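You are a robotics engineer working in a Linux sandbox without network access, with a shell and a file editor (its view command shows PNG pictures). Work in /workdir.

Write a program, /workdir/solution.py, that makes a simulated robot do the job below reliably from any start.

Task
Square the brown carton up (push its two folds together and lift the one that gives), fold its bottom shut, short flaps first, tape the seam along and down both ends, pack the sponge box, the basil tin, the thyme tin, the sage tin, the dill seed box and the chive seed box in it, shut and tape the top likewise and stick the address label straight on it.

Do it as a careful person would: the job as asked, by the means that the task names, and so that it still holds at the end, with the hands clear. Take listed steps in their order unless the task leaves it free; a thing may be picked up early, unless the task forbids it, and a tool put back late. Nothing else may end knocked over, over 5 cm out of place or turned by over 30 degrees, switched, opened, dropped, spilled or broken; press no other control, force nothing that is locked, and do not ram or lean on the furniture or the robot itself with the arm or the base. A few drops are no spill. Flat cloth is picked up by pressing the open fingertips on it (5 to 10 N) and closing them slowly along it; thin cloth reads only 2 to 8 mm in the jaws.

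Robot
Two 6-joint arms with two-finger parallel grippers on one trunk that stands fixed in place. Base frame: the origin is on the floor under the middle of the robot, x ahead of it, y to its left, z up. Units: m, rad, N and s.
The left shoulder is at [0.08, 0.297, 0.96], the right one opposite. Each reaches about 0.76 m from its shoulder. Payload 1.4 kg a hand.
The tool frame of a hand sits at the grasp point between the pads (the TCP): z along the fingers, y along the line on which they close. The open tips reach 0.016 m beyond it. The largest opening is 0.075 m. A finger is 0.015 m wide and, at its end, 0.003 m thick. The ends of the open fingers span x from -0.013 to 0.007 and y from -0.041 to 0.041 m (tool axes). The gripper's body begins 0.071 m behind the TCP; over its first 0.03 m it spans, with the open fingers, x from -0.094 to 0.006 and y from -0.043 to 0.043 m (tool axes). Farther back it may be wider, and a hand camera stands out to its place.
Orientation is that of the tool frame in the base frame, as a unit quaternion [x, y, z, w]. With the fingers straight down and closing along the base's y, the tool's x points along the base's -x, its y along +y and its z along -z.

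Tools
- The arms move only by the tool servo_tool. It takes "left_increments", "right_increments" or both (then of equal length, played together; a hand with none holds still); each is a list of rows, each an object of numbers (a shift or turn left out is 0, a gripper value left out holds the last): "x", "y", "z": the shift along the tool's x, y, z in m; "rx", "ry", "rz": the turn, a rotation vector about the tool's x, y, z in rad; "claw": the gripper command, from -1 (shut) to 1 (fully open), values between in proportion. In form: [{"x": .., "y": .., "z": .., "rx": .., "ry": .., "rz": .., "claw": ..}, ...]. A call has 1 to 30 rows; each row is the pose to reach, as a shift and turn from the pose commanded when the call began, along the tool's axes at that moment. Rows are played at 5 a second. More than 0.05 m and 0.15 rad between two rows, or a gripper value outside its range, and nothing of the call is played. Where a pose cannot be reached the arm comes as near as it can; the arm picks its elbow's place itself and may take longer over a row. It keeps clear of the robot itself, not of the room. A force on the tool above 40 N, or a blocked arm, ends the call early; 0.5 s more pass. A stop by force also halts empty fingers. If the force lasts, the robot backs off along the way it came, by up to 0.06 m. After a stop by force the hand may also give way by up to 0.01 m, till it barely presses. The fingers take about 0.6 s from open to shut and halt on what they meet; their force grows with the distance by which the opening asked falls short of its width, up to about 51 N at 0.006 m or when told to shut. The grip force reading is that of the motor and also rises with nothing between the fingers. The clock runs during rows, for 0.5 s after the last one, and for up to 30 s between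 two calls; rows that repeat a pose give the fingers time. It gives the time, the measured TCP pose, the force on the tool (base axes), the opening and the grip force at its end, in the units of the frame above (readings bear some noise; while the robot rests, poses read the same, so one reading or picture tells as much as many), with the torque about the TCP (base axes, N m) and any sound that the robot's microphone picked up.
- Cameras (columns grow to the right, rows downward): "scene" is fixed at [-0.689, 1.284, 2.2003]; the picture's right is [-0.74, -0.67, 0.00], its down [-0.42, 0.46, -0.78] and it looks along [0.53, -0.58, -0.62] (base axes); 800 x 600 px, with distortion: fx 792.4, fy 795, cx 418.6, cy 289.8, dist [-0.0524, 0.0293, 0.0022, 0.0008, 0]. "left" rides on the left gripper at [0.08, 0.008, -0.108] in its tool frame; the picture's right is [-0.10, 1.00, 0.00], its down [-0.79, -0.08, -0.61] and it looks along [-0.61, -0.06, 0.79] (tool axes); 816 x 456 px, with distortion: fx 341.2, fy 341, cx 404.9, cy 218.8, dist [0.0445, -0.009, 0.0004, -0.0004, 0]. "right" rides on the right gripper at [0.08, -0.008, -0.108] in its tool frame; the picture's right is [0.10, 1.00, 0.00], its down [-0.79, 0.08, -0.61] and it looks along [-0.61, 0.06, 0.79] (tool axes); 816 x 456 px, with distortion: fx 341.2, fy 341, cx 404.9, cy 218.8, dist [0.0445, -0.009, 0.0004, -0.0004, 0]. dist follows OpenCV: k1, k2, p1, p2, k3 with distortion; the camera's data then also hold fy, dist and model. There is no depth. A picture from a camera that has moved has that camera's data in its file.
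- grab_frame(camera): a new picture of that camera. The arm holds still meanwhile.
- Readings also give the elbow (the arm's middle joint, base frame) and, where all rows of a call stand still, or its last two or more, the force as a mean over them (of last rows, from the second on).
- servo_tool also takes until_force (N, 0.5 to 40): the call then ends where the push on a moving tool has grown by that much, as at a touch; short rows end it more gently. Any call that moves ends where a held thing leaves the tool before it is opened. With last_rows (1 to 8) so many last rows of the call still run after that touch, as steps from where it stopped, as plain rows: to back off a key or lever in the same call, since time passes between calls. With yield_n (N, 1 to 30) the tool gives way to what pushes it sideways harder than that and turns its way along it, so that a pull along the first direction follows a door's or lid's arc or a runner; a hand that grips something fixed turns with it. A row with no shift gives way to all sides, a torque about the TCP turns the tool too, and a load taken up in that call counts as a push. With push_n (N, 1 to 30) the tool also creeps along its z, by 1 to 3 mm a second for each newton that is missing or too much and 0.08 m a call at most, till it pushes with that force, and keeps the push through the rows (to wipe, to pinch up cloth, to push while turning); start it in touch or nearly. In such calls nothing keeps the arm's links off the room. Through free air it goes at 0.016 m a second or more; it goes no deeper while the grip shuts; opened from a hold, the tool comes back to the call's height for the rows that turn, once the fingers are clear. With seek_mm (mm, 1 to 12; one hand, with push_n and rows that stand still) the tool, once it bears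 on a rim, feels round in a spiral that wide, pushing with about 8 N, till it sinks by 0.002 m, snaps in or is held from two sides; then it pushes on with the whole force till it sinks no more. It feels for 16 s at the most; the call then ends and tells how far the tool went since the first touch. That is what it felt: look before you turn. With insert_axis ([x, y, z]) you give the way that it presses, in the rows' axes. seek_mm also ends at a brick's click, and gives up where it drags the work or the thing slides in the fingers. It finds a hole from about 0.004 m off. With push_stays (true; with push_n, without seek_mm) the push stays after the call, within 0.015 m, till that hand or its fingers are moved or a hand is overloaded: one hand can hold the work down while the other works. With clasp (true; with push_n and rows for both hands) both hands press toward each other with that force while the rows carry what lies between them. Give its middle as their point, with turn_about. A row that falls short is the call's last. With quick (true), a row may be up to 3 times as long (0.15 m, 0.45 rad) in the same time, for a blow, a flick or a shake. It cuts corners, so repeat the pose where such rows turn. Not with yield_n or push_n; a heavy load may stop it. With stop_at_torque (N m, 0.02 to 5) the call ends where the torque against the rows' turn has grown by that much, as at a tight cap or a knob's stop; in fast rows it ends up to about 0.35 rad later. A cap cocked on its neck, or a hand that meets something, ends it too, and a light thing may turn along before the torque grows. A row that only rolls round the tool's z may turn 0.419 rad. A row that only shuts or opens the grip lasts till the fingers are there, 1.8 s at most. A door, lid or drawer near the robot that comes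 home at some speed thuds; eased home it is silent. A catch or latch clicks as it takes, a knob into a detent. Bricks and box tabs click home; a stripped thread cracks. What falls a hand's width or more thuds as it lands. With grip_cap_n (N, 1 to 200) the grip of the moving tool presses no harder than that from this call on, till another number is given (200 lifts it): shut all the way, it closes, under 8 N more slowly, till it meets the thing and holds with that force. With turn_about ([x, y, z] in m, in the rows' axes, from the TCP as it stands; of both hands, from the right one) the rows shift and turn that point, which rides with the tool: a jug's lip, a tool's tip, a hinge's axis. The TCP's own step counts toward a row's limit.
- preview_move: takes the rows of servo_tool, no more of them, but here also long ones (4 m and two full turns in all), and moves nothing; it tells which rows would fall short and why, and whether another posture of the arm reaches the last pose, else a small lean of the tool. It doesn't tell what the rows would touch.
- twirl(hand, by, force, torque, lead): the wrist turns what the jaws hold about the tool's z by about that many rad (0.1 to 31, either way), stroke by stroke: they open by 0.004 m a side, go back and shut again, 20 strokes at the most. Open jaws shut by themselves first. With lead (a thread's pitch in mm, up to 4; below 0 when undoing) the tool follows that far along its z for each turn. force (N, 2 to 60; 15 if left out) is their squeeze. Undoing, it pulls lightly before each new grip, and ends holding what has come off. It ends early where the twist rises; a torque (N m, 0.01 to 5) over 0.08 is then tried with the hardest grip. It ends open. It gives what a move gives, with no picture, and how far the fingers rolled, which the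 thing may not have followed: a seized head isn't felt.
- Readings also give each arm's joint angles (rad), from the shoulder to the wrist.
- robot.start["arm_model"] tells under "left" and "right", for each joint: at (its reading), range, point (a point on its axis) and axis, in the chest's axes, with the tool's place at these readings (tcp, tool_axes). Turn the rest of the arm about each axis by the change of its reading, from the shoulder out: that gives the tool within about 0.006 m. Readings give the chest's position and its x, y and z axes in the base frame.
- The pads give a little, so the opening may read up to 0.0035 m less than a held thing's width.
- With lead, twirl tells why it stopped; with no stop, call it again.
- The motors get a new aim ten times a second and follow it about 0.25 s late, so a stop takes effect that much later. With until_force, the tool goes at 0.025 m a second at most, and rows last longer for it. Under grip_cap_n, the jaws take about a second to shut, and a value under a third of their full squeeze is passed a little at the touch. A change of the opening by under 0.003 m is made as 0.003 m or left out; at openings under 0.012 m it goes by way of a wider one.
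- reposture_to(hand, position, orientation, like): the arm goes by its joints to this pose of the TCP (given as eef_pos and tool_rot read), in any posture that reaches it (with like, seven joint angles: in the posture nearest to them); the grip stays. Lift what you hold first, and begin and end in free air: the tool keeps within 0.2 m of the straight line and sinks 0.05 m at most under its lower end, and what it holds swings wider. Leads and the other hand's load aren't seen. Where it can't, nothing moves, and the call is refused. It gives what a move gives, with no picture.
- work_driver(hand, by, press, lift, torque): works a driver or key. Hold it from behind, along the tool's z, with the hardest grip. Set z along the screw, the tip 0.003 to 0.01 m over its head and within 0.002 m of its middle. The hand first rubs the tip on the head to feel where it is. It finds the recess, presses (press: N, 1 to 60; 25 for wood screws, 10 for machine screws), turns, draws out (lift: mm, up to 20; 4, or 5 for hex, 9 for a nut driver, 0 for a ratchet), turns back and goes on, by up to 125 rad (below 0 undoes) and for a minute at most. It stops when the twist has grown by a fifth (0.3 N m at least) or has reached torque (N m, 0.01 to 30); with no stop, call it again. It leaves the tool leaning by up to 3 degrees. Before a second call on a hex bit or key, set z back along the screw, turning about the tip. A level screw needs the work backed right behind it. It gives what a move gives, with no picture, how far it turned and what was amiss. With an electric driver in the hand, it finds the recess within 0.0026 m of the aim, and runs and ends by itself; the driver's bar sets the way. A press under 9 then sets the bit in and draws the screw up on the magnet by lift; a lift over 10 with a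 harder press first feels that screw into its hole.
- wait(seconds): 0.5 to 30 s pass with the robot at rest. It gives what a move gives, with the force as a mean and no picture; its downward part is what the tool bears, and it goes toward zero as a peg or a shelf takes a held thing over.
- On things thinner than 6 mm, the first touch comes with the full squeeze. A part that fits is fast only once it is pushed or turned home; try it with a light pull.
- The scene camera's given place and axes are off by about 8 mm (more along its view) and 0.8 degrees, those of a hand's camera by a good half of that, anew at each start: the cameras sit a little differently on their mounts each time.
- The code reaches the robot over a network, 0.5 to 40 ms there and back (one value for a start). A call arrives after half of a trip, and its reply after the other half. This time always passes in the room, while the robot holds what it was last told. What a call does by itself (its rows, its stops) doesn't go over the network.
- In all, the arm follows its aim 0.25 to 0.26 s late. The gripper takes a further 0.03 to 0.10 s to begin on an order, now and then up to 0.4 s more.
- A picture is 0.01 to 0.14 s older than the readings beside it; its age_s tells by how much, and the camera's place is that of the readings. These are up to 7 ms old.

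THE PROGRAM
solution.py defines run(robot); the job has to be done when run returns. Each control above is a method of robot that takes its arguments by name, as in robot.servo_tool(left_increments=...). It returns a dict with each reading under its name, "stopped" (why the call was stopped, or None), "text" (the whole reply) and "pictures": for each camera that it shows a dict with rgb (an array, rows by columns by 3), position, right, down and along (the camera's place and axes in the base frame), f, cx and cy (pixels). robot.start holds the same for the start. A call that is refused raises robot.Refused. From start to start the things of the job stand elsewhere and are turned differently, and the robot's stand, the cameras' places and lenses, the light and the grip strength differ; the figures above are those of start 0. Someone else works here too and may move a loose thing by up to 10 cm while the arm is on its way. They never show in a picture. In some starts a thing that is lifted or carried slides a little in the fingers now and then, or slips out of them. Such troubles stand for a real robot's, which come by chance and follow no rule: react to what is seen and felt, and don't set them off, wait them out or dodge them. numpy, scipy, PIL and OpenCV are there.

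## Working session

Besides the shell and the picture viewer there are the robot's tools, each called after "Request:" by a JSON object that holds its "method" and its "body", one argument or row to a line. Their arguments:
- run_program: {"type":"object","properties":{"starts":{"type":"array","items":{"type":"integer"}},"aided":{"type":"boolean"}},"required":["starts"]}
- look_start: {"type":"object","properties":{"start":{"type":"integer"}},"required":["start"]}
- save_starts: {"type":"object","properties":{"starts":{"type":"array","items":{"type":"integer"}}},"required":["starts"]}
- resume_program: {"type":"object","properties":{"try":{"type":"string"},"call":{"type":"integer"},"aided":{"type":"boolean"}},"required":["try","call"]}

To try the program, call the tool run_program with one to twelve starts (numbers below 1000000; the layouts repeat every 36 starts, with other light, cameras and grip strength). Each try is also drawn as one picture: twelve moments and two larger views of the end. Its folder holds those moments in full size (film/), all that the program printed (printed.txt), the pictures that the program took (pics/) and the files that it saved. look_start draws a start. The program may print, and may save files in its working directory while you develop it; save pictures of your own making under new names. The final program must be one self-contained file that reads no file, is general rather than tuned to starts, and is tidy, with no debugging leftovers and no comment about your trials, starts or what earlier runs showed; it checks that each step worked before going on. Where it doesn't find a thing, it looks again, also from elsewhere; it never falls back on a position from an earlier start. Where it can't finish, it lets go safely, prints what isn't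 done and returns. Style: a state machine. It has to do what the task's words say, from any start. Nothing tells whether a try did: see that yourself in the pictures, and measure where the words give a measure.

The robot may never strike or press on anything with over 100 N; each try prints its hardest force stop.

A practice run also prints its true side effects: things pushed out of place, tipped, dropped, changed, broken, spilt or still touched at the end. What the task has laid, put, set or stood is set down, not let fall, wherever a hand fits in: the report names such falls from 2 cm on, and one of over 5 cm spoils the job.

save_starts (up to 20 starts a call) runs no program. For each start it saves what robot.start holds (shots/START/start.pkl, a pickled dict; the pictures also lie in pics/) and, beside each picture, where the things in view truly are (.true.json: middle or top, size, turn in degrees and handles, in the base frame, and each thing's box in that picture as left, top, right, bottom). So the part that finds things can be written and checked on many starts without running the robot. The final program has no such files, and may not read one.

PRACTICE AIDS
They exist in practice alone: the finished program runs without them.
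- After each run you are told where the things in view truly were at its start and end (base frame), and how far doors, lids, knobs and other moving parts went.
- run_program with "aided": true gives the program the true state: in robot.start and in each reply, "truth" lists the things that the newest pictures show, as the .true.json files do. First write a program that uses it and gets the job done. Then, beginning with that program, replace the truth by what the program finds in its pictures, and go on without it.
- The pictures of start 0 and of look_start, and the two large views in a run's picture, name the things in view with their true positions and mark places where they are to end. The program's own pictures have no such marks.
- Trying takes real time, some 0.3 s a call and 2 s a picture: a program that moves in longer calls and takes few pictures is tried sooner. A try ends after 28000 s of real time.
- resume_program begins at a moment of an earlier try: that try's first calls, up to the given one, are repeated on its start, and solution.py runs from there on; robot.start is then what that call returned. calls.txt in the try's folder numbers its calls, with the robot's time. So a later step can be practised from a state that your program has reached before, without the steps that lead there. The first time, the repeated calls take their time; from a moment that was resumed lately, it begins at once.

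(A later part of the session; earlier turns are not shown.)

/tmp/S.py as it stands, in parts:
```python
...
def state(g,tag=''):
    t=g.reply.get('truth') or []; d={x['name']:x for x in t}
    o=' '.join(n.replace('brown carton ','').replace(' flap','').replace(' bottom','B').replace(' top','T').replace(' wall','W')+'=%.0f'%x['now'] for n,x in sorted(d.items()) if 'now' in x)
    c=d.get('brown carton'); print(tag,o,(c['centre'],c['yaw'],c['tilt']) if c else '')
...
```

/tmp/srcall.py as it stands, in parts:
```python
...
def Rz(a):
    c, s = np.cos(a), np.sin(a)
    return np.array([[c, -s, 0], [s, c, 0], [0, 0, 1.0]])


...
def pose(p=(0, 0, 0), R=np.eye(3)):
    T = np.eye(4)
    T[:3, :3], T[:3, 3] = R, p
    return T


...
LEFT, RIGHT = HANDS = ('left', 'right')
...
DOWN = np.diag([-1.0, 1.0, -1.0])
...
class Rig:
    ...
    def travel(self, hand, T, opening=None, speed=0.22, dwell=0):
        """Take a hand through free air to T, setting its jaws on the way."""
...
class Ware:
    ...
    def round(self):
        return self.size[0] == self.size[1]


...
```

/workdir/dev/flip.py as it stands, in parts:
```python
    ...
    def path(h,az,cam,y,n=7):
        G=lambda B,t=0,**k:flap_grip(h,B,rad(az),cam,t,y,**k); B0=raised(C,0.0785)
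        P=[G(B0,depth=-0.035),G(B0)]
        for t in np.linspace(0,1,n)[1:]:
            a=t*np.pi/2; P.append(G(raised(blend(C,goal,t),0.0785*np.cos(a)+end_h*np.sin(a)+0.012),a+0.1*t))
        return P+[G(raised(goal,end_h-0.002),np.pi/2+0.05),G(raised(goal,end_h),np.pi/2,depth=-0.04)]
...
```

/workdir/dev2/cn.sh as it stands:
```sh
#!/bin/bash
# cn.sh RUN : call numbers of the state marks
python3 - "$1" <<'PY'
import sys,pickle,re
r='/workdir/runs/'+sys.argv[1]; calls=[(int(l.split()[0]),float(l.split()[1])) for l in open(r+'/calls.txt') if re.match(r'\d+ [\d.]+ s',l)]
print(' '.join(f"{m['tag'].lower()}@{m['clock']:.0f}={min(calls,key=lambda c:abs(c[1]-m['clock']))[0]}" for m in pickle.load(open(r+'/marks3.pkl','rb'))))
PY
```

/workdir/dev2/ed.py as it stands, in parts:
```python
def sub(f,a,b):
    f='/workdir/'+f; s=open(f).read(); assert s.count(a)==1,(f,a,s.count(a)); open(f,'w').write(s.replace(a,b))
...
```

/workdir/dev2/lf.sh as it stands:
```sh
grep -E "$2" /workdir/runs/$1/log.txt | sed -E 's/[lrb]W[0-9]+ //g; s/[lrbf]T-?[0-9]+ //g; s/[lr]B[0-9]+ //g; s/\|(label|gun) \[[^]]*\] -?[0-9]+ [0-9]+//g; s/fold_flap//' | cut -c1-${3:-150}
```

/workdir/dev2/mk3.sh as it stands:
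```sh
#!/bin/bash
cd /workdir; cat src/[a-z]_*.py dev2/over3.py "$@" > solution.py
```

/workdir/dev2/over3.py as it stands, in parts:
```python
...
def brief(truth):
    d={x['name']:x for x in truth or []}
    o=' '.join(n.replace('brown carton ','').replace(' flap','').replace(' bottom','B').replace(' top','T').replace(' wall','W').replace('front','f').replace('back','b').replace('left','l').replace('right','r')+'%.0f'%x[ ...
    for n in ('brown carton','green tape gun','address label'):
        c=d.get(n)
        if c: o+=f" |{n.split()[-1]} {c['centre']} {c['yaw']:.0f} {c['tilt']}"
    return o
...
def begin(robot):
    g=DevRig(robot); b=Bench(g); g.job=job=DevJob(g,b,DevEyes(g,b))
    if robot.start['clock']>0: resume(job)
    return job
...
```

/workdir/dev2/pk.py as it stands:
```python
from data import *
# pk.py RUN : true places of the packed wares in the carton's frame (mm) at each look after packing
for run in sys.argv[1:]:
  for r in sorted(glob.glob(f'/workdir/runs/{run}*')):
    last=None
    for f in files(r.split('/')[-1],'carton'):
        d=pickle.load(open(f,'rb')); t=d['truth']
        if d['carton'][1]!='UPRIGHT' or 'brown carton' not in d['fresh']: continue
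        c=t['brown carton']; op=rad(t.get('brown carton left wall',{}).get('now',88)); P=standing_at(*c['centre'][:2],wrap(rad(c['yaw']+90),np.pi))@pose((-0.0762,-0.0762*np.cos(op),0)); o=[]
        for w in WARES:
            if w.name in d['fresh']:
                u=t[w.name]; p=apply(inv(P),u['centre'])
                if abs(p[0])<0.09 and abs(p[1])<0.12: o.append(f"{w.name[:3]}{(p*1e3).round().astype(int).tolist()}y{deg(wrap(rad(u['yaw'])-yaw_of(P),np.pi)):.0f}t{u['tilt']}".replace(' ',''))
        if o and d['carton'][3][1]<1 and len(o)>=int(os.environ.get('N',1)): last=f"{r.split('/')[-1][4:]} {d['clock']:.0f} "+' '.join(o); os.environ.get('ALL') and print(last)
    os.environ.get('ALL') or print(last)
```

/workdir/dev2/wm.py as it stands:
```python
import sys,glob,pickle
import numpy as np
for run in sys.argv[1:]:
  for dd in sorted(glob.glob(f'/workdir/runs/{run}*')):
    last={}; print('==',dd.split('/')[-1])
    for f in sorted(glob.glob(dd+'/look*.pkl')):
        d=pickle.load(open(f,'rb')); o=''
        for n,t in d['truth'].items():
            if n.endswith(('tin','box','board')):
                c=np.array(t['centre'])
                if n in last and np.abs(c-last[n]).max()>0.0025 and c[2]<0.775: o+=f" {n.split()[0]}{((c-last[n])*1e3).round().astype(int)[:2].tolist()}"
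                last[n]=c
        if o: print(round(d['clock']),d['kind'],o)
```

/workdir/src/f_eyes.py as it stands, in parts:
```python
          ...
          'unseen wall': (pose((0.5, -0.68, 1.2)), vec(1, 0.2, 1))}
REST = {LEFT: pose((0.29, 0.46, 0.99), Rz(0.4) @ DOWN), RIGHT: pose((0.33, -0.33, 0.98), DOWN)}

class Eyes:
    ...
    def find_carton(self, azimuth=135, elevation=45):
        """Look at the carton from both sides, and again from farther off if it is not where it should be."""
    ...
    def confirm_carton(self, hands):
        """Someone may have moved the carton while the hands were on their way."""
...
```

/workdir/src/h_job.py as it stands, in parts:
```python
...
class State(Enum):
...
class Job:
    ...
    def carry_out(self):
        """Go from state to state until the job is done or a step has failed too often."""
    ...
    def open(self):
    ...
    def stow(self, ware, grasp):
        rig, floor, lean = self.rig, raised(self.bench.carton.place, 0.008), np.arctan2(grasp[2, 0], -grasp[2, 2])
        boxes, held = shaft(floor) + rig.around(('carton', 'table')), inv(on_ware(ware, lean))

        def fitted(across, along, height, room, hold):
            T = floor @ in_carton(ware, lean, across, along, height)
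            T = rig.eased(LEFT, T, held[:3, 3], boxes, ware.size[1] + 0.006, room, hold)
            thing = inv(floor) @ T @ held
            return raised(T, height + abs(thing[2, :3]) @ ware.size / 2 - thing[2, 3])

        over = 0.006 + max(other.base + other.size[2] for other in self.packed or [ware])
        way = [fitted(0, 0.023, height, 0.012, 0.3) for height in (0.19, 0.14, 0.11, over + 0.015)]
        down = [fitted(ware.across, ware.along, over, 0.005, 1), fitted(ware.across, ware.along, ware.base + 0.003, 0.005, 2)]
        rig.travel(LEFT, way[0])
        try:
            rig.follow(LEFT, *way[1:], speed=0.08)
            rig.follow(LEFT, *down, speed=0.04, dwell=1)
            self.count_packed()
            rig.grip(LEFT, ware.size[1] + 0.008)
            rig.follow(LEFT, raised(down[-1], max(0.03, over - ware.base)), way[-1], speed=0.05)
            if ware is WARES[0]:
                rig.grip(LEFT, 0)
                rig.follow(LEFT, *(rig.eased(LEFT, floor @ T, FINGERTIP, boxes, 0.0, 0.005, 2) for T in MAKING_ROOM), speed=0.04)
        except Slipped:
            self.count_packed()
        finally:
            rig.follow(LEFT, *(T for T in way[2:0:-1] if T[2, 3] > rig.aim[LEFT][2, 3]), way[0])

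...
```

```bash
cd /workdir; python3 dev2/an.py 107 | cut -c1-175; dev2/py dev2/pk.py 107; dev2/py dev2/wm.py 107 | cut -c1-150
```

```text
== 107_start13
   659 hold 0.54 [-1.2 -2.2 -0.7 -0.5]
   814 ends bareFalse[.22,.35,.27,.56,.55,.54]
   957 ware n1 0.71 sponge box moved [9, -16, -90] ERR [-2, -1] -0
   1624 hold 0.48 [-0.6 -5.2 1.8 0.1]
   1780 ends bareFalse[.34,.24,.22,.58,.55,.54]
   1847 hanging 0.64 [ 3.6 3.1 0.6 3.7 47.5]
   fold_long2 fold_long2 | min share {'carton': 0.46, 'gun': 0.6, 'ends': 0.63, 'wares': 0.6, 'ware': 0.51, 'label': 0.8}
== 107_start14
   566 put_gun:2116 STOP stopped in row 9 (right hand): the force on the tool changed by as much as was asked; the commanded pose now lies on the row'
   643 hold 0.57 [-2.1 -3.5 0.7 -0.2]
   795 ends bareFalse[.31,.37,.41,.56,.55,.56]
   870 carton n2 0.59 ON_SIDE [0.459 0.016] yaw 4 open 88 [0 0 0 0.] vs guess [39, 3, 1] ERR [-2, 0, 0] 87 [0 0 0 0.]
   1459 confirm n2 0.00 TROUBLE
   1459.2 # TROUBLE the carton has been moved
   1478 carton n2 0.56 UPRIGHT [0.354 0.188] yaw -2 open 87 [-1 96 60 93.] vs guess [-3, -32, 0] ERR [-1, 3, 0] 87 [ 1 98 53 94.]
   1604 hold 0.51 [-4.1 -2.2 0.4 -0.5]
   1754 ends bareFalse[.39,.35,.4,.58,.55,.54]
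   1765 gun n1 0.58 moved [5, 2, 0] ERR [8, 3, 0]
   1817 hanging 0.68 [ 4.9 2.5 0.5 7.8 46.2]
   fold_long2 fold_long2 fold_long3 | min share {'carton': 0.4, 'gun': 0.5, 'ends': 0.51, 'wares': 0.4, 'ware': 0.49, 'label': 0.75}
== 107_start15
   662 hold 0.49 [-4.6 -1.9 1.3 -0. ]
   823 ends bareFalse[.35,.31,.36,.53,.53,.46]
   1598 hold 0.55 [-3.5 -1.6 0. 0.8]
   1752 ends bareFalse[.29,.22,.22,.53,.53,.55]
   1817 hanging 0.66 [ 5.7 4.4 0.2 2. 47. ]
   fold_long2 fold_long2 | min share {'carton': 0.42, 'gun': 0.47, 'ends': 0.57, 'wares': 0.52, 'ware': 0.45, 'label': 0.81}
== 107_start17
   611 put_gun:2116 STOP stopped in row 9 (right hand): the force on the tool changed by as much as was asked; the commanded pose now lies on the row'
   682 hold 0.54 [-3.5 -0.7 0. 0. ]
   826 ends bareFalse[.33,.35,.33,.56,.57,.53]
   904 carton n2 0.57 ON_SIDE [ 0.456 -0.029] yaw 1 open 87 [0 0 0 0.] vs guess [41, 1, 0] ERR [-2, 0, 0] 87 [0 0 0 0.]
   1710 hold 0.54 [-3.4 -1.2 0.2 -0.2]
   1862 ends bareFalse[.31,.26,.32,.58,.61,.58]
   1928 hanging 0.67 [ 2.8 -1.2 -0.3 4.3 47.9]
   fold_long2 fold_long2 | min share {'carton': 0.44, 'gun': 0.47, 'ends': 0.57, 'wares': 0.67, 'ware': 0.54, 'label': 0.78}
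== 107_start3
   678 hold 0.51 [-3.8 -1. 1.3 1. ]
   840 ends bareFalse[.41,.35,.37,.58,.59,.56]
   988 carton n2 0.49 UPRIGHT [0.418 0.122] yaw -34 open 87 [-2 2 5 1.] vs guess [-39, 7, -14] ERR [-4, -2, 0] 88 [-1 1 1 1.]
   1325 ware n1 0.77 dill seed box moved [-9, -2, 1] ERR [-8, -2] -0
   1329 ware n1 0.73 dill seed box moved [0, 0, 0] ERR [-7, -1] -0
   1378 carton n2 0.44 UPRIGHT [0.432 0.086] yaw -23 open 88 [-3 -0 5 2.] vs guess [-5, -27, 1] ERR [-5, -1, 0] 87 [-1 1 -0 1.]
   2104 carton n2 0.53 UPRIGHT [ 0.434 -0.092] yaw 11 open 88 [-2 73 2 96.] vs guess [-3, 2, 0] ERR [-7, 2, 0] 88 [nan 71 -1 96.]
   2193 gun n1 0.62 moved [1, 1, 0] ERR [7, 5, 1]
   fold_long2 fold_short2 fold_short3 fold_short4 fold_short5 fold_short6 fold_short7 return_gun8 | min share {'carton': 0.44, 'gun': 0.48, 'ends': 0.57, 'wares': 0.59, 'ware'
start13 1391 spo[-40,4,27]y-89t3 bas[44,24,22]y78t5 thy[45,-30,23]y88t8 sag[-49,-4,63]y-81t3 dil[44,2,51]y-88t0 chi[39,3,75]y1t0
start14 1348 spo[-42,3,27]y-89t3 bas[44,37,23]y76t2 thy[49,-26,22]y-3t7 sag[-46,1,63]y5t3 dil[41,15,50]y89t2 chi[34,5,74]y1t2
start15 1365 spo[-42,3,27]y-88t3 bas[45,26,22]y79t6 thy[42,-27,22]y-87t7 sag[-48,-8,63]y-77t3 dil[43,4,51]y-87t1 chi[39,2,75]y-1t1
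start17 1420 spo[-41,9,27]y-90t3 bas[46,27,22]y77t6 thy[48,-27,22]y-3t7 sag[-44,0,63]y10t3 dil[46,11,51]y-88t2 chi[40,5,74]y-1t2
start3 1567 spo[-45,3,27]y-90t3 bas[43,30,22]y-56t7 thy[45,-28,22]y87t7 sag[-50,-4,63]y-80t3 dil[47,28,50]y-82t7 chi[37,-2,71]y1t7
== 107_start13
1014 carton  sponge[-143, -234]
1065 carton  basil[16, -405]
1118 carton  thyme[23, -373]
1314 carton  sponge[87, -113] basil[83, -94] thyme[94, -93]
1391 carton  sponge[2, 4] basil[0, 6] thyme[3, 7]
1495 carton  basil[3, 1] thyme[3, 1]
1589 carton  sponge[15, -29] basil[-19, 13] thyme[11, 28]
1773 carton  sponge[-10, 14] basil[21, -18] thyme[-4, -33]
== 107_start14
1018 carton  sponge[-186, -457]
1071 carton  basil[45, -299]
1124 carton  thyme[-41, -382]
1314 carton  sponge[-30, 120] basil[-32, 125] thyme[-28, 125]
1348 carton  sponge[-3, 1] basil[-3, 2] thyme[-3, 1]
1400 carton  sponge[0, 4] thyme[0, 3]
1573 carton  sponge[93, -113] basil[14, -52] thyme[69, -12]
1746 carton  sponge[-17, 26] basil[52, -15] thyme[12, -52]
== 107_start15
1017 carton  sponge[-214, -167]
1071 carton  basil[-9, -318]
1125 carton  thyme[-31, -282]
1326 carton  sponge[54, -117] basil[50, -97] thyme[62, -99]
1365 carton  sponge[-8, 0] basil[-9, 3] thyme[-7, 3]
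1519 carton  basil[1, 3] thyme[2, 3]
1564 carton  sponge[39, -6] basil[1, 39] thyme[33, 53]
1745 carton  sponge[-9, 24] basil[26, -13] thyme[-1, -26]
== 107_start17
1047 carton  sponge[-54, -208]
1100 carton  basil[-76, -360]
1153 carton  thyme[0, -377]
1347 carton  sponge[72, -150] basil[67, -131] thyme[80, -129]
1548 carton  sponge[2, 3] basil[3, 2]
1580 carton  sponge[-2, -3]
1632 carton  thyme[1, 3]
1677 carton  sponge[16, -10] basil[-17, 30] thyme[12, 46]
1855 carton  sponge[-8, 25] basil[25, -15] thyme[-2, -31]
== 107_start3
1125 carton  sponge[-180, -154]
1184 carton  basil[-1, -341]
1242 carton  thyme[-18, -308]
1378 carton  sponge[-16, -25] basil[-15, -22] thyme[-14, -22]
1495 carton  sponge[5, -206] basil[-4, -156] thyme[28, -159]
1567 carton  basil[0, 3] thyme[0, 4]
```

```bash
cd /workdir && bash dev2/lf.sh 107_start3 "." 175 | awk '$1>1300 && $1<1382' | sed 's/, /,/g'; bash dev2/lf.sh 107_start14 "stow|# ware|# carton" 175 | awk '$1>1160 && $1<1285' | sed 's/, /,/g'
```

```text
1301.5 look:1319 |carton [0.522,0.08,0.792] -115 90  l[361,251,979]F[2,1,-2]w75 r[331,-332,963]F[1,0,0]w75
1308.2 look:1319 |carton [0.522,0.08,0.792] -115 90 l[361,251,979]F[1,2,-1]w75 r[306,25,982]F[1,0,1]w75
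1308.2 # carton n2 share 0.47 cpu 4 UPRIGHT [0.447 0.109] yaw -24 open 87 [-2.  2.  2.  1.] dz 3 vs guess [1,-1,0] ERR [-4,-2,1]  87 [-1.  1. -0.  1.] 
1308.2 # STATE pack 0
1317.7 pack:2265 |carton [0.522,0.08,0.792] -115 90  l[361,251,979]F[0,1,-1]w75 r[332,-334,964]F[3,0,0]w75
1325.2 pick:2287 |carton [0.522,0.08,0.792] -115 90  l[596,456,815]F[9,4,0]w64 r[332,-334,965]F[2,0,0]w75
1325.2 # ware n1 share 0.77 cpu 1 dill seed box moved [-9,-2,1] ERR [-8,-2] -0 
1329.9 pick:2287 |carton [0.522,0.08,0.792] -115 90  l[610,458,789]F[-5,-1,0]w64 r[332,-334,965]F[2,0,0]w75
1329.9 # ware n1 share 0.73 cpu 1 dill seed box moved [0,0,0] ERR [-7,-1] -0 
1335.1 pick:2289 |carton [0.522,0.08,0.792] -115 90  l[605,458,754]F[8,3,-2]w64 r[332,-334,965]F[2,0,0]w75
1338.1 pick:2290 |carton [0.522,0.08,0.792] -115 90  l[608,459,757]F[8,2,0]w41 r[332,-334,965]F[0,1,0]w75
1341.4 pick:2296 |carton [0.522,0.08,0.792] -115 90  l[608,457,815]F[5,2,-2]w41 r[332,-334,965]F[1,0,0]w75
1349.7 stow:2324 |carton [0.508,0.058,0.792] -113 90  l[455,120,960]F[-2,1,-2]w41 r[332,-334,965]F[0,-1,0]w75
1351.7 stow:2326 fB90 |carton [0.508,0.058,0.792] -113 90 l[454,123,866]F[1,-1,2]w41 r[332,-334,965]F[1,1,1]w75
1354.8 stow:2327 bB90 fB90 |carton [0.508,0.058,0.792] -113 90 l[482,87,807]F[0,-1,1]w41 r[332,-334,965]F[1,1,1]w75
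1356.4 stow:2329 bB90 fB90 |carton [0.508,0.058,0.792] -113 90 l[482,87,807]F[0,-1,1]w50 r[332,-334,965]F[1,0,1]w75
1359.1 stow:2330 fB90 |carton [0.508,0.058,0.792] -113 90 l[455,121,865]F[2,-1,0]w50 r[332,-334,965]F[1,0,1]w75
1360.9 stow:2337 |carton [0.508,0.058,0.792] -113 90  l[452,122,958]F[0,2,-1]w50 r[332,-333,965]F[0,0,0]w75
1371.9 look:1319 bB90 |carton [0.508,0.058,0.792] -113 90  l[361,251,977]F[1,2,-1]w75 r[332,-333,965]F[0,-1,0]w75
1378.5 look:1319 |carton [0.508,0.058,0.792] -113 90 l[361,251,977]F[1,3,-1]w75 r[307,26,983]F[0,1,1]w75
1378.5 # carton n2 share 0.44 cpu 4 UPRIGHT [0.432 0.086] yaw -23 open 88 [-3. -0.  5.  2.] dz 1 vs guess [-5,-27,1] ERR [-5,-1,0]  87 [-1.  1. -0.  1.] 
1378.5 # STATE pack 0
1161.2 stow:2330 bB90 fB90 |carton [0.463,0.054,0.792] -95 90 l[384,77,833]F[4,-5,0]w58 r[331,-328,965]F[-1,-1,0]w75
1163.3 stow:2337 |carton [0.463,0.054,0.792] -95 90  l[384,76,959]F[-2,0,-2]w58 r[331,-328,965]F[-1,1,0]w75
1176.8 # carton n2 share 0.43 cpu 4 UPRIGHT [0.384 0.061] yaw -5 open 88 [-3.  3.  4. -1.] dz 2 vs guess [-1,0,0] ERR [-3,3,0]  87 [-1.  1.  1.  0.] 
1187.2 # ware n1 share 0.72 cpu 1 dill seed box moved [-3,-1,0] ERR [-4,-5] -0 
1189.7 # ware n1 share 0.73 cpu 1 dill seed box moved [0,1,0] ERR [-4,-4] -1 
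1204.8 stow:2324 |carton [0.463,0.054,0.792] -95 90  l[385,85,946]F[3,-2,2]w41 r[332,-329,962]F[0,0,0]w75
1206.8 stow:2326 bB90 fB90 |carton [0.463,0.054,0.792] -95 90 l[385,86,850]F[2,-3,0]w41 r[332,-329,962]F[0,0,-1]w75
1209.9 stow:2327 bB90 fB90 |carton [0.463,0.054,0.792] -95 90 l[424,61,792]F[0,1,3]w41 r[332,-329,962]F[0,1,-1]w75
1211.4 stow:2329 bB90 fB90 |carton [0.463,0.054,0.792] -95 90 l[424,62,791]F[-2,3,0]w50 r[332,-329,962]F[0,0,0]w75
1214.1 stow:2330 bB90 fB90 |carton [0.463,0.054,0.792] -95 90 l[387,87,850]F[-4,6,0]w50 r[332,-329,962]F[0,1,-1]w75
1215.9 stow:2337 |carton [0.463,0.054,0.792] -95 90  l[386,85,943]F[-3,3,-2]w50 r[332,-329,962]F[0,0,1]w75
1230.0 # carton n2 share 0.40 cpu 4 UPRIGHT [0.383 0.059] yaw -5 open 88 [-4.  1.  3. -3.] dz 2 vs guess [-1,-2,0] ERR [-4,2,0]  87 [-1.  1.  1.  0.] 
1241.5 # ware n1 share 0.63 cpu 1 chive seed box moved [1,0,0] ERR [-4,4] 0 
1244.2 # ware n1 share 0.61 cpu 1 chive seed box moved [1,0,0] ERR [-3,4] 0 
1256.4 stow:2324 |carton [0.463,0.054,0.792] -95 90  l[386,86,946]F[1,0,2]w59 r[329,-331,965]F[-1,1,0]w75
1258.3 stow:2326 bB90 fB90 |carton [0.463,0.054,0.792] -95 90 l[384,86,850]F[0,0,2]w59 r[329,-331,965]F[-2,0,0]w75
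1260.6 stow:2327 bB90 fB90 |carton [0.463,0.054,0.792] -95 90 l[418,58,818]F[0,0,1]w59 r[329,-331,965]F[-1,0,-1]w75
1262.4 stow:2329 bB90 fB90 |carton [0.463,0.054,0.792] -95 90 l[418,60,816]F[1,-2,1]w68 r[329,-331,965]F[-1,1,1]w75
1264.3 stow:2330 bB90 fB90 |carton [0.463,0.054,0.792] -95 90 l[386,83,848]F[-4,5,0]w68 r[329,-331,965]F[0,0,0]w75
1266.0 stow:2337 |carton [0.463,0.054,0.792] -95 90 l[385,84,943]F[5,-5,1]w68 r[329,-331,965]F[1,2,0]w75
1280.3 # carton n2 share 0.46 cpu 4 UPRIGHT [0.385 0.061] yaw -5 open 88 [-3.  3.  3. -1.] dz 3 vs guess [2,2,0] ERR [-2,3,0]  87 [-1.  1.  1.  0.] 
```

```bash
cd /workdir && python3 - <<'E'
import sys; sys.path.insert(0,'dev2')
from ed import *
sub('src/f_eyes.py',"RIGHT: pose((0.33, -0.33, 0.98), DOWN)}","RIGHT: pose((0.33, -0.33, 0.98), Rz(0.7) @ DOWN)}")
sub('src/h_job.py',"""        rig.travel(LEFT, way[0])
        try:""","""        rig.travel(LEFT, way[0], dwell=1)
        self.eyes.confirm_carton(HANDS)
        try:""")
E
cat dev2/cf.py; dev2/cn.sh 107_start3 | tr '\n' ' ' | cut -c1-900; cat > dev2/y3.py <<'E'

def run(robot):
    job=begin(robot); g=job.rig; job.until=(State.FOLD_LONG,)
    if robot.start['clock']>0: job.eyes.find_carton()
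    job.carry_out(); print('END',job.state.name,round(g.reply['clock']),brief(list(g.truth.values())))
E
dev2/mk3.sh dev2/y3.py
```

```text
from data import *
for f in [f for r in sys.argv[1:] for f in files(r,'confirm')]:
    d=load(f); c=cart(d['guesses'][0]); sizes=[0.004, 0.004, 0.02, 0.002, 0.02] + [0.03] * 4
    g=carton_fit(c,d['views']); here=g.polished(sizes)
    if here.share<0.25:
        there=best(fit.polished(sizes) for fit in g.swept(0.11,0.35,4,width=7)); m=carton_of(there)
        print(d['name'],round(d['clock']),c.lie.name,deg(c.flaps).round(),'here %.2f %.0f there %.2f %.0f'%(here.share,here.merit,there.share,there.merit),(apart(m.place,c.place)[0]*1e3).round(),round(deg(apart(m.place,c.place)[1])), 'ALARM'*bool(there.share > max(0.25, here.share + 0.1) and there.merit > here.merit + 100 and apart(m.place, c.place)[0] > 0.012))
open@157=100 open@269=127 square@278=129 square@336=144 stand@336=144 stand@388=159 fold_short@388=159 fold_short@430=170 fold_long@430=170 fold_long@492=185 fold_long@578=210 tape@578=210 check_tape@788=291 turn@841=309 turn@910=332 turn@950=345 pack@950=345 pack@1125=399 pack@1184=419 pack@1242=438 pack@1308=459 pack@1378=480 pack@1450=502 fold_short@1450=502 fold_short@1608=552 fold_short@1690=576 fold_short@1772=600 fold_short@1857=625 fold_short@1937=649 fold_short@2019=673 fold_short@2104=698 fold_short@2182=722 
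```

```bash
cd /workdir && dev2/mk3.sh
```

```text
(no output)
```

Request:
{"method": "run_program", "body": {
  "starts": [3,18,19,16,9],
  "aided": true
}}

```text
start 3: the program ran to its end; ended at 2041 s after 738 calls; force stops 0; side effects: none; picture: runs/108_start3/film.png
truly, at the start (base frame, m): brown carton middle [0.525, 0.048, 0.742], turned -98.0 degrees; sponge box middle [0.591, 0.283, 0.77], turned 180.0 degrees; brown carton inside top [0.481, 0.054, 0.818], turned -98.0 degrees; basil tin middle [0.502, 0.458, 0.765], turned 169.0 degrees; thyme tin middle [0.498, 0.37, 0.765], turned 177.0 degrees; sage tin middle [0.494, 0.282, 0.765], turned -175.0 degrees; dill seed box middle [0.599, 0.455, 0.761], turned 175.0 degrees; chive seed box middle [0.596, 0.373, 0.761], turned 177.0 degrees; address label middle [0.5, -0.455, 0.824], turned -86.0 degrees; brown carton back bottom flap middle [0.418, -0.089, 0.751], turned to 0.0 degrees (shut 90.0, open 0.0); brown carton right bottom flap middle [0.417, -0.124, 0.744], turned to -0.0 degrees (shut 90.0, open 0.0); brown carton front bottom flap middle [0.437, 0.06, 0.742], turned to 0.0 degrees (shut 90.0, open 0.0); brown carton left bottom flap middle [0.446, 0.094, 0.748], turned to 0.0 degrees (shut 90.0, open 0.0); brown carton back wall middle [0.506, -0.1, 0.751], turned to 178.0 degrees (shut 90.0, open 0.0); brown carton left wall middle [0.53, 0.083, 0.748], turned to 2.0 degrees (shut 90.0, open 0.0); brown carton back top flap middle [0.594, -0.112, 0.751], turned to 0.0 degrees (shut 90.0, open 0.0)
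truly, at the end (base frame, m): brown carton middle [0.55, -0.055, 0.792], turned -79.0 degrees; address label middle [0.44, -0.084, 0.846], turned 11.0 degrees; green tape gun middle [0.489, -0.321, 0.778], turned 5.0 degrees; brown carton right top flap middle [0.488, -0.146, 0.839], turned to 90.2 degrees (shut 90.0, open 0.0); brown carton right wall middle [0.497, -0.183, 0.792], turned to 87.4 degrees (shut 90.0, open 0.0); tape board middle [0.5, -0.387, 0.744], turned -86.0 degrees; brown carton back top flap middle [0.438, -0.084, 0.843], turned to 90.0 degrees (shut 90.0, open 0.0); label feeder middle [0.526, -0.453, 0.786], turned -86.0 degrees; brown carton back wall middle [0.4, -0.091, 0.793], turned to 92.6 degrees (shut 90.0, open 0.0); brown carton front top flap middle [0.512, -0.062, 0.843], turned to 90.2 degrees (shut 90.0, open 0.0); goods board middle [0.548, 0.368, 0.744], turned 177.0 degrees; brown carton left top flap middle [0.462, 0.0, 0.836], turned to 94.9 degrees (shut 90.0, open 0.0); brown carton left wall middle [0.453, 0.037, 0.792], turned to 87.4 degrees (shut 90.0, open 0.0)
truly, parts that move: brown carton back bottom flap turns from 90 (shut) to 0 (open) degrees: 0 at the start, -9.2 to 90.4 on the way, 90 at the end; brown carton right bottom flap turns from 90 (shut) to 0 (open) degrees: -0 at the start, -0 to 155.4 on the way, 89.7 at the end; brown carton front bottom flap turns from 90 (shut) to 0 (open) degrees: 0 at the start, -7.6 to 90.4 on the way, 90 at the end; brown carton left bottom flap turns from 90 (shut) to 0 (open) degrees: 0 at the start, -0.8 to 151.1 on the way, 89.7 at the end; brown carton back wall turns from 90 (shut) to 0 (open) degrees: 178 at the start, 45 to 178 on the way, 92.6 at the end; brown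 carton left wall turns from 90 (shut) to 0 (open) degrees: 2 at the start, 2 to 115.4 on the way, 87.4 at the end; brown carton back top flap turns from 90 (shut) to 0 (open) degrees: 0 at the start, -9.5 to 90.4 on the way, 90 at the end; brown carton left top flap turns from 90 (shut) to 0 (open) degrees: 0 at the start, 0 to 158.6 on the way, 94.9 at the end
SURVEY 0; OPEN 154; SQUARE 270; STAND 326; FOLD_SHORT 376; FOLD_LONG 452; TAPE 563; CHECK_TAPE 766; TURN 816; PACK 965; FOLD_SHORT 1398; FOLD_LONG 1547; TAPE 1685; CHECK_TAPE 1869; RETURN_GUN 1916; LABEL 1943; DONE 2030; END DONE 2041 cpu 295

start 18: the program ran to its end; ended at 1867 s after 701 calls; force stops 0; side effects: none; picture: runs/108_start18/film.png
truly, at the start (base frame, m): brown carton middle [0.374, -0.009, 0.742], turned -89.0 degrees; sponge box middle [0.443, 0.404, 0.77], turned -9.0 degrees; brown carton inside top [0.329, -0.01, 0.818], turned -89.0 degrees; basil tin middle [0.504, 0.218, 0.765], turned -20.0 degrees; thyme tin middle [0.522, 0.304, 0.765], turned -12.0 degrees; sage tin middle [0.54, 0.39, 0.765], turned -4.0 degrees; dill seed box middle [0.409, 0.236, 0.761], turned -14.0 degrees; chive seed box middle [0.425, 0.316, 0.761], turned -12.0 degrees; address label middle [0.407, -0.489, 0.824], turned -81.0 degrees; brown carton front bottom flap middle [0.285, -0.011, 0.742], turned to 0.0 degrees (shut 90.0, open 0.0); brown carton left bottom flap middle [0.288, 0.024, 0.748], turned to 0.0 degrees (shut 90.0, open 0.0); brown carton back bottom flap middle [0.289, -0.161, 0.751], turned to 0.0 degrees (shut 90.0, open 0.0); brown carton left wall middle [0.373, 0.026, 0.748], turned to 2.0 degrees (shut 90.0, open 0.0); brown carton back wall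 middle [0.377, -0.159, 0.751], turned to 178.0 degrees (shut 90.0, open 0.0); brown carton left top flap middle [0.458, 0.028, 0.748], turned to 0.0 degrees (shut 90.0, open 0.0); brown carton front top flap middle [0.463, -0.007, 0.742], turned to 0.0 degrees (shut 90.0, open 0.0)
truly, at the end (base frame, m): brown carton middle [0.527, -0.057, 0.792], turned -76.0 degrees; address label middle [0.423, -0.101, 0.846], turned 15.0 degrees; green tape gun middle [0.385, -0.356, 0.778], turned 9.0 degrees; tape board middle [0.402, -0.421, 0.744], turned -81.0 degrees; brown carton right top flap middle [0.47, -0.151, 0.839], turned to 90.1 degrees (shut 90.0, open 0.0); label feeder middle [0.433, -0.485, 0.786], turned -81.0 degrees; brown carton right wall middle [0.481, -0.188, 0.792], turned to 87.4 degrees (shut 90.0, open 0.0); brown carton back top flap middle [0.416, -0.092, 0.843], turned to 90.0 degrees (shut 90.0, open 0.0); brown carton back wall middle [0.379, -0.102, 0.792], turned to 92.6 degrees (shut 90.0, open 0.0); brown carton front top flap middle [0.49, -0.067, 0.843], turned to 89.9 degrees (shut 90.0, open 0.0); goods board middle [0.473, 0.314, 0.744], turned -12.0 degrees; brown carton left top flap middle [0.436, -0.008, 0.839], turned to 90.7 degrees (shut 90.0, open 0.0); brown carton left wall middle [0.425, 0.029, 0.792], turned to 87.4 degrees (shut 90.0, open 0.0)
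truly, parts that move: brown carton front bottom flap turns from 90 (shut) to 0 (open) degrees: 0 at the start, -8.4 to 90.3 on the way, 90 at the end; brown carton left bottom flap turns from 90 (shut) to 0 (open) degrees: 0 at the start, 0 to 150.6 on the way, 89.7 at the end; brown carton back bottom flap turns from 90 (shut) to 0 (open) degrees: 0 at the start, -9.9 to 90.4 on the way, 90 at the end; brown carton left wall turns from 90 (shut) to 0 (open) degrees: 2 at the start, 2 to 115 on the way, 87.4 at the end; brown carton back wall turns from 90 (shut) to 0 (open) degrees: 178 at the start, 45 to 178 on the way, 92.6 at the end; brown carton left top flap turns from 90 (shut) to 0 (open) degrees: 0 at the start, 0 to 151.6 on the way, 90.7 at the end; brown carton front top flap turns from 90 (shut) to 0 (open) degrees: 0 at the start, -10.2 to 90.1 on the way, 89.9 at the end; brown carton back top flap turns from 90 (shut) to 0 (open) degrees: 0 at the start, -8.6 to 90.4 on the way, 90 at the end
SURVEY 0; OPEN 154; SQUARE 270; STAND 323; FOLD_SHORT 375; FOLD_LONG 457; TAPE 562; CHECK_TAPE 762; TURN 808; PACK 884; FOLD_SHORT 1271; FOLD_LONG 1386; TAPE 1516; CHECK_TAPE 1700; RETURN_GUN 1741; LABEL 1769; DONE 1853; END DONE 1867 cpu 289

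start 19: the program ran to its end; ended at 2009 s after 748 calls; force stops 0; side effects: none; picture: runs/108_start19/film.png
truly, at the start (base frame, m): brown carton middle [0.444, -0.004, 0.742], turned -94.0 degrees; sponge box middle [0.354, 0.265, 0.77], turned 99.0 degrees; brown carton inside top [0.399, -0.001, 0.818], turned -94.0 degrees; basil tin middle [0.513, 0.381, 0.765], turned 88.0 degrees; thyme tin middle [0.425, 0.371, 0.765], turned 96.0 degrees; sage tin middle [0.338, 0.361, 0.765], turned 104.0 degrees; dill seed box middle [0.525, 0.284, 0.761], turned 94.0 degrees; chive seed box middle [0.444, 0.275, 0.761], turned 96.0 degrees; address label middle [0.386, -0.524, 0.824], turned -99.0 degrees; brown carton front bottom flap middle [0.355, 0.002, 0.742], turned to 0.0 degrees (shut 90.0, open 0.0); brown carton left bottom flap middle [0.361, 0.037, 0.748], turned to 0.0 degrees (shut 90.0, open 0.0); brown carton back bottom flap middle [0.344, -0.147, 0.751], turned to 0.0 degrees (shut 90.0, open 0.0); goods board middle [0.431, 0.321, 0.744], turned 96.0 degrees; brown carton left wall middle [0.446, 0.031, 0.748], turned to 2.0 degrees (shut 90.0, open 0.0); brown carton back wall middle [0.433, -0.154, 0.751], turned to 178.0 degrees (shut 90.0, open 0.0); brown carton left top flap middle [0.531, 0.025, 0.748], turned to 0.0 degrees (shut 90.0, open 0.0)
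truly, at the end (base frame, m): brown carton middle [0.508, -0.042, 0.792], turned -79.0 degrees; address label middle [0.401, -0.069, 0.845], turned 11.0 degrees; green tape gun middle [0.408, -0.39, 0.778], turned -8.0 degrees; brown carton right top flap middle [0.446, -0.132, 0.839], turned to 90.0 degrees (shut 90.0, open 0.0); brown carton right wall middle [0.455, -0.169, 0.792], turned to 87.4 degrees (shut 90.0, open 0.0); tape board middle [0.401, -0.457, 0.744], turned -99.0 degrees; label feeder middle [0.411, -0.528, 0.786], turned -99.0 degrees; brown carton back top flap middle [0.396, -0.07, 0.843], turned to 90.0 degrees (shut 90.0, open 0.0); brown carton back wall middle [0.359, -0.078, 0.792], turned to 92.6 degrees (shut 90.0, open 0.0); goods board middle [0.431, 0.321, 0.744], turned 96.0 degrees; brown carton front top flap middle [0.471, -0.049, 0.843], turned to 90.2 degrees (shut 90.0, open 0.0); brown carton left top flap middle [0.421, 0.013, 0.838], turned to 91.3 degrees (shut 90.0, open 0.0); brown carton left wall middle [0.412, 0.05, 0.792], turned to 87.4 degrees (shut 90.0, open 0.0)
truly, parts that move: brown carton front bottom flap turns from 90 (shut) to 0 (open) degrees: 0 at the start, -8.5 to 90.5 on the way, 90 at the end; brown carton left bottom flap turns from 90 (shut) to 0 (open) degrees: 0 at the start, 0 to 153.8 on the way, 89.7 at the end; brown carton back bottom flap turns from 90 (shut) to 0 (open) degrees: 0 at the start, -9.3 to 90.4 on the way, 90 at the end; brown carton left wall turns from 90 (shut) to 0 (open) degrees: 2 at the start, 2 to 115.9 on the way, 87.4 at the end; brown carton back wall turns from 90 (shut) to 0 (open) degrees: 178 at the start, 45 to 178 on the way, 92.6 at the end; brown carton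 left top flap turns from 90 (shut) to 0 (open) degrees: 0 at the start, 0 to 151.6 on the way, 91.3 at the end; brown carton back top flap turns from 90 (shut) to 0 (open) degrees: 0 at the start, -8.8 to 90.4 on the way, 90 at the end; brown carton front top flap turns from 90 (shut) to 0 (open) degrees: 0 at the start, -10.4 to 90.3 on the way, 90.2 at the end
SURVEY 0; OPEN 157; SQUARE 275; STAND 328; FOLD_SHORT 380; FOLD_LONG 466; TAPE 625; CHECK_TAPE 824; TURN 866; PACK 941; FOLD_SHORT 1327; FOLD_LONG 1505; TAPE 1670; CHECK_TAPE 1845; RETURN_GUN 1890; LABEL 1917; DONE 1998; END DONE 2009 cpu 302

start 16: the program ran to its end; ended at 1866 s after 699 calls; force stops 0; side effects: none; picture: runs/108_start16/film.png
truly, at the start (base frame, m): brown carton middle [0.443, 0.11, 0.742], turned -71.0 degrees; sponge box middle [0.38, 0.342, 0.77], turned 83.0 degrees; brown carton inside top [0.401, 0.095, 0.818], turned -71.0 degrees; basil tin middle [0.564, 0.41, 0.765], turned 73.0 degrees; thyme tin middle [0.477, 0.425, 0.765], turned 81.0 degrees; sage tin middle [0.39, 0.439, 0.765], turned 89.0 degrees; dill seed box middle [0.55, 0.314, 0.761], turned 78.0 degrees; chive seed box middle [0.469, 0.328, 0.761], turned 80.0 degrees; address label middle [0.505, -0.407, 0.824], turned -100.0 degrees; brown carton front bottom flap middle [0.359, 0.081, 0.742], turned to 0.0 degrees (shut 90.0, open 0.0); brown carton back bottom flap middle [0.407, -0.061, 0.751], turned to 0.0 degrees (shut 90.0, open 0.0); brown carton left bottom flap middle [0.351, 0.116, 0.748], turned to 0.0 degrees (shut 90.0, open 0.0); brown carton left wall middle [0.431, 0.143, 0.748], turned to 2.0 degrees (shut 90.0, open 0.0); brown carton back wall middle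 [0.491, -0.032, 0.751], turned to 178.0 degrees (shut 90.0, open 0.0); brown carton left top flap middle [0.512, 0.17, 0.748], turned to 0.0 degrees (shut 90.0, open 0.0); brown carton front top flap middle [0.527, 0.138, 0.742], turned to 0.0 degrees (shut 90.0, open 0.0)
truly, at the end (base frame, m): brown carton middle [0.508, 0.006, 0.792], turned -79.0 degrees; address label middle [0.399, -0.025, 0.846], turned 11.0 degrees; label feeder middle [0.531, -0.411, 0.786], turned -100.0 degrees; tape board middle [0.522, -0.341, 0.744], turned -100.0 degrees; green tape gun middle [0.527, -0.275, 0.778], turned -10.0 degrees; brown carton right top flap middle [0.445, -0.084, 0.839], turned to 90.1 degrees (shut 90.0, open 0.0); brown carton right wall middle [0.454, -0.121, 0.792], turned to 87.4 degrees (shut 90.0, open 0.0); goods board middle [0.469, 0.375, 0.744], turned 81.0 degrees; brown carton back top flap middle [0.396, -0.022, 0.843], turned to 90.0 degrees (shut 90.0, open 0.0); brown carton back wall middle [0.358, -0.029, 0.792], turned to 92.6 degrees (shut 90.0, open 0.0); brown carton front top flap middle [0.47, -0.001, 0.843], turned to 90.2 degrees (shut 90.0, open 0.0); brown carton left top flap middle [0.421, 0.061, 0.837], turned to 93.4 degrees (shut 90.0, open 0.0); brown carton left wall middle [0.412, 0.098, 0.792], turned to 87.4 degrees (shut 90.0, open 0.0)
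truly, parts that move: brown carton front bottom flap turns from 90 (shut) to 0 (open) degrees: 0 at the start, -1.5 to 90.4 on the way, 90 at the end; brown carton back bottom flap turns from 90 (shut) to 0 (open) degrees: 0 at the start, -1.5 to 90.4 on the way, 90 at the end; brown carton left bottom flap turns from 90 (shut) to 0 (open) degrees: 0 at the start, 0 to 151.9 on the way, 89.7 at the end; brown carton left wall turns from 90 (shut) to 0 (open) degrees: 2 at the start, 2 to 115.1 on the way, 87.4 at the end; brown carton back wall turns from 90 (shut) to 0 (open) degrees: 178 at the start, 45 to 178 on the way, 92.6 at the end; brown carton left top flap turns from 90 (shut) to 0 (open) degrees: 0 at the start, 0 to 155.8 on the way, 93.4 at the end; brown carton front top flap turns from 90 (shut) to 0 (open) degrees: 0 at the start, -8.6 to 90.3 on the way, 90.2 at the end; brown carton back top flap turns from 90 (shut) to 0 (open) degrees: 0 at the start, -8.5 to 90.4 on the way, 90 at the end
SURVEY 0; OPEN 155; SQUARE 275; STAND 333; FOLD_SHORT 383; FOLD_LONG 424; TAPE 609; CHECK_TAPE 809; TURN 862; PACK 966; FOLD_SHORT 1341; FOLD_LONG 1446; TAPE 1544; CHECK_TAPE 1710; RETURN_GUN 1751; LABEL 1776; DONE 1854; END DONE 1866 cpu 311

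start 9: the program ran to its end; ended at 1958 s after 731 calls; force stops 0; side effects: none; picture: runs/108_start9/film.png
truly, at the start (base frame, m): brown carton middle [0.512, 0.008, 0.742], turned -86.0 degrees; sponge box middle [0.456, 0.397, 0.77], turned 2.0 degrees; brown carton inside top [0.468, 0.005, 0.818], turned -86.0 degrees; basil tin middle [0.551, 0.226, 0.765], turned -9.0 degrees; thyme tin middle [0.552, 0.314, 0.765], turned -1.0 degrees; sage tin middle [0.553, 0.402, 0.765], turned 7.0 degrees; dill seed box middle [0.453, 0.225, 0.761], turned -3.0 degrees; chive seed box middle [0.454, 0.307, 0.761], turned -1.0 degrees; address label middle [0.577, -0.497, 0.824], turned -97.0 degrees; brown carton front bottom flap middle [0.424, 0.002, 0.742], turned to 0.0 degrees (shut 90.0, open 0.0); brown carton back bottom flap middle [0.435, -0.148, 0.751], turned to 0.0 degrees (shut 90.0, open 0.0); brown carton left bottom flap middle [0.425, 0.037, 0.748], turned to 0.0 degrees (shut 90.0, open 0.0); brown carton right bottom flap middle [0.442, -0.183, 0.744], turned to -0.0 degrees (shut 90.0, open 0.0); brown carton back wall middle [0.524, -0.141, 0.751], turned to 178.0 degrees (shut 90.0, open 0.0); brown carton left wall middle [0.509, 0.043, 0.748], turned to 2.0 degrees (shut 90.0, open 0.0); brown carton left top flap middle [0.594, 0.05, 0.748], turned to 0.0 degrees (shut 90.0, open 0.0)
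truly, at the end (base frame, m): brown carton middle [0.568, -0.024, 0.792], turned -79.0 degrees; address label middle [0.461, -0.051, 0.845], turned 12.0 degrees; brown carton right top flap middle [0.506, -0.115, 0.839], turned to 90.6 degrees (shut 90.0, open 0.0); brown carton right wall middle [0.515, -0.152, 0.792], turned to 87.4 degrees (shut 90.0, open 0.0); brown carton back top flap middle [0.456, -0.053, 0.843], turned to 90.1 degrees (shut 90.0, open 0.0); brown carton back wall middle [0.419, -0.061, 0.792], turned to 92.6 degrees (shut 90.0, open 0.0); goods board middle [0.502, 0.314, 0.744], turned -1.0 degrees; green tape gun middle [0.596, -0.367, 0.778], turned -8.0 degrees; tape board middle [0.59, -0.431, 0.744], turned -97.0 degrees; label feeder middle [0.603, -0.501, 0.786], turned -97.0 degrees; brown carton front top flap middle [0.531, -0.032, 0.843], turned to 90.0 degrees (shut 90.0, open 0.0); brown carton left top flap middle [0.48, 0.03, 0.837], turned to 93.4 degrees (shut 90.0, open 0.0)
truly, parts that move: brown carton front bottom flap turns from 90 (shut) to 0 (open) degrees: 0 at the start, 0 to 90.4 on the way, 90 at the end; brown carton back bottom flap turns from 90 (shut) to 0 (open) degrees: 0 at the start, -3.1 to 90.4 on the way, 90 at the end; brown carton left bottom flap turns from 90 (shut) to 0 (open) degrees: 0 at the start, -1.6 to 156.2 on the way, 89.7 at the end; brown carton right bottom flap turns from 90 (shut) to 0 (open) degrees: -0 at the start, -0 to 155.4 on the way, 89.7 at the end; brown carton back wall turns from 90 (shut) to 0 (open) degrees: 178 at the start, 45 to 178 on the way, 92.6 at the end; brown carton left wall turns from 90 (shut) to 0 (open) degrees: 2 at the start, 2 to 117 on the way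, 87.4 at the end; brown carton left top flap turns from 90 (shut) to 0 (open) degrees: 0 at the start, 0 to 155.7 on the way, 93.4 at the end; brown carton back top flap turns from 90 (shut) to 0 (open) degrees: 0 at the start, -8 to 90.4 on the way, 90.1 at the end
SURVEY 0; OPEN 155; SQUARE 321; STAND 375; FOLD_SHORT 426; FOLD_LONG 495; TAPE 606; CHECK_TAPE 800; TURN 844; PACK 1016; FOLD_SHORT 1399; FOLD_LONG 1510; TAPE 1616; CHECK_TAPE 1795; RETURN_GUN 1838; LABEL 1863; DONE 1947; END DONE 1958 cpu 307
```

```bash
cd /workdir; python3 dev2/an.py 108 | grep -v "hold 0\|bareFalse" | cut -c1-165; dev2/py dev2/pk.py 108; python3 -c "
from PIL import Image
import glob
for f in sorted(glob.glob('runs/108_start3/film/*')): print(f,Image.open(f).size,end=';')
" | cut -c1-900
```

```text
== 108_start16
   1813 hanging 0.67 [ 7.2 1.5 -0.1 2.4 49.1]
   fold_long2 fold_long3 fold_long2 | min share {'carton': 0.37, 'gun': 0.48, 'ends': 0.53, 'wares': 0.63, 'ware': 0.41, 'label': 0.78}
== 108_start18
   1115 ware n1 0.64 sage tin moved [-4, 86, 0] ERR [-1, -3] 0
   1806 hanging 0.56 [ 8.2 0.9 -0.7 -3.6 52.3]
   fold_long2 fold_long2 | min share {'carton': 0.46, 'gun': 0.56, 'ends': 0.6, 'wares': 0.59, 'ware': 0.49, 'label': 0.8}
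== 108_start19
   1174 ware n1 0.52 sage tin moved [-66, -6, 0] ERR [-1, 2] 0
   1363 carton n2 0.48 UPRIGHT [ 0.401 -0.108] yaw -4 open 88 [-2 2 3 80.] vs guess [-27, -1, -14] ERR [-4, 1, 0] 87 [-1 1 1 1.]
   1955 hanging 0.67 [ 3.8 2.7 0.3 3. 47. ]
   fold_long2 fold_long3 fold_long2 | min share {'carton': 0.4, 'gun': 0.52, 'ends': 0.59, 'wares': 0.65, 'ware': 0.45, 'label': 0.75}
== 108_start3
   923 carton n2 0.56 ON_SIDE [0.483 0.014] yaw 5 open 88 [0 0 0 0.] vs guess [40, 2, 0] ERR [-3, -1, 0] 87 [0 0 0 0.]
   1282 ware n1 0.76 dill seed box moved [-7, 0, 0] ERR [-7, -3] -1
   1286 ware n1 0.73 dill seed box moved [-1, 0, 0] ERR [-8, -3] -1
   1604 carton n2 0.57 UPRIGHT [ 0.399 -0.101] yaw 29 open 88 [ 0 95 54 90.] vs guess [-43, -3, 20] ERR [-3, 2, 0] 87 [ 2 95 53 90.]
   1980 hanging 0.65 [ 3.2 4.8 0.4 5.1 47.3]
   fold_long2 fold_long2 | min share {'carton': 0.45, 'gun': 0.47, 'ends': 0.54, 'wares': 0.58, 'ware': 0.44, 'label': 0.79}
== 108_start9
   321 carton n2 0.42 TUBE [0.507 0.016] yaw 2 open 14 [-0 -0 0 0.] vs guess [-1, 0, 0] ERR [-7, -1, 0] 14 [0 0 0 0.]
   426 carton n2 0.48 BOTTOM_UP [ 0.459 -0.02 ] yaw 12 open 89 [-1 -3 2 -1.] vs guess [12, -41, 2] ERR [0, 0, 0] 89 [ 1 -2 0 -0.]
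   946 carton n2 0.54 ON_SIDE [0.468 0.015] yaw 5 open 87 [0 0 0 0.] vs guess [32, 4, 1] ERR [-3, 1, 0] 87 [0 0 0 0.]
   981 carton n2 0.54 ON_SIDE [0.5 0.018] yaw 5 open 88 [0 0 0 0.] vs guess [42, 0, 0] ERR [-4, -1, -1] 87 [0 0 0 0.]
   1072 ware n1 0.62 sponge box moved [3, -29, 0] ERR [-3, -1] 0
   1901 hanging 0.67 [ 2.3 3. -1.2 6.5 50. ]
   open2 fold_long2 turn2 fold_long2 | min share {'carton': 0.36, 'gun': 0.49, 'ends': 0.52, 'wares': 0.59, 'ware': 0.45, 'label': 0.8}
start16 1407 spo[-40,3,28]y88t0 bas[44,26,22]y74t6 thy[49,-28,23]y-47t7 sag[-48,3,65]y-35t0 dil[40,5,51]y88t1 chi[38,4,75]y-2t1
start18 1341 spo[-40,4,27]y-90t3 bas[48,25,22]y-4t5 thy[46,-29,23]y-90t7 sag[-49,-1,63]y-33t3 dil[48,4,51]y-90t0 chi[41,4,75]y0t0
start19 1463 spo[-44,5,27]y-89t3 bas[42,25,22]y77t6 thy[39,-31,23]y-3t6 sag[-49,-5,63]y9t3 dil[39,0,51]y-88t0 chi[34,2,75]y2t0
start3 1508 spo[-44,8,27]y-90t3 bas[43,28,22]y-59t6 thy[42,-32,23]y86t2 sag[-45,-5,63]y-82t3 dil[40,-6,50]y-85t2 chi[34,0,74]y-3t2
start9 1469 spo[-43,6,27]y-90t3 bas[43,26,22]y-18t6 thy[44,-28,23]y88t7 sag[-42,-3,63]y13t3 dil[40,10,51]y-89t2 chi[36,3,74]y-1t2
runs/108_start3/film/00_0s.png (640, 400);runs/108_start3/film/01_58s.png (640, 400);runs/108_start3/film/02_93s.png (640, 400);runs/108_start3/film/03_189s.png (640, 400);runs/108_start3/film/04_315s.png (640, 400);runs/108_start3/film/05_452s.png (640, 400);runs/108_start3/film/06_707s.png (640, 400);runs/108_start3/film/07_930s.png (640, 400);runs/108_start3/film/08_1148s.png (640, 400);runs/108_start3/film/09_1421s.png (640, 400);runs/108_start3/film/10_1668s.png (640, 400);runs/108_start3/film/11_2041s.png (640, 400);
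```

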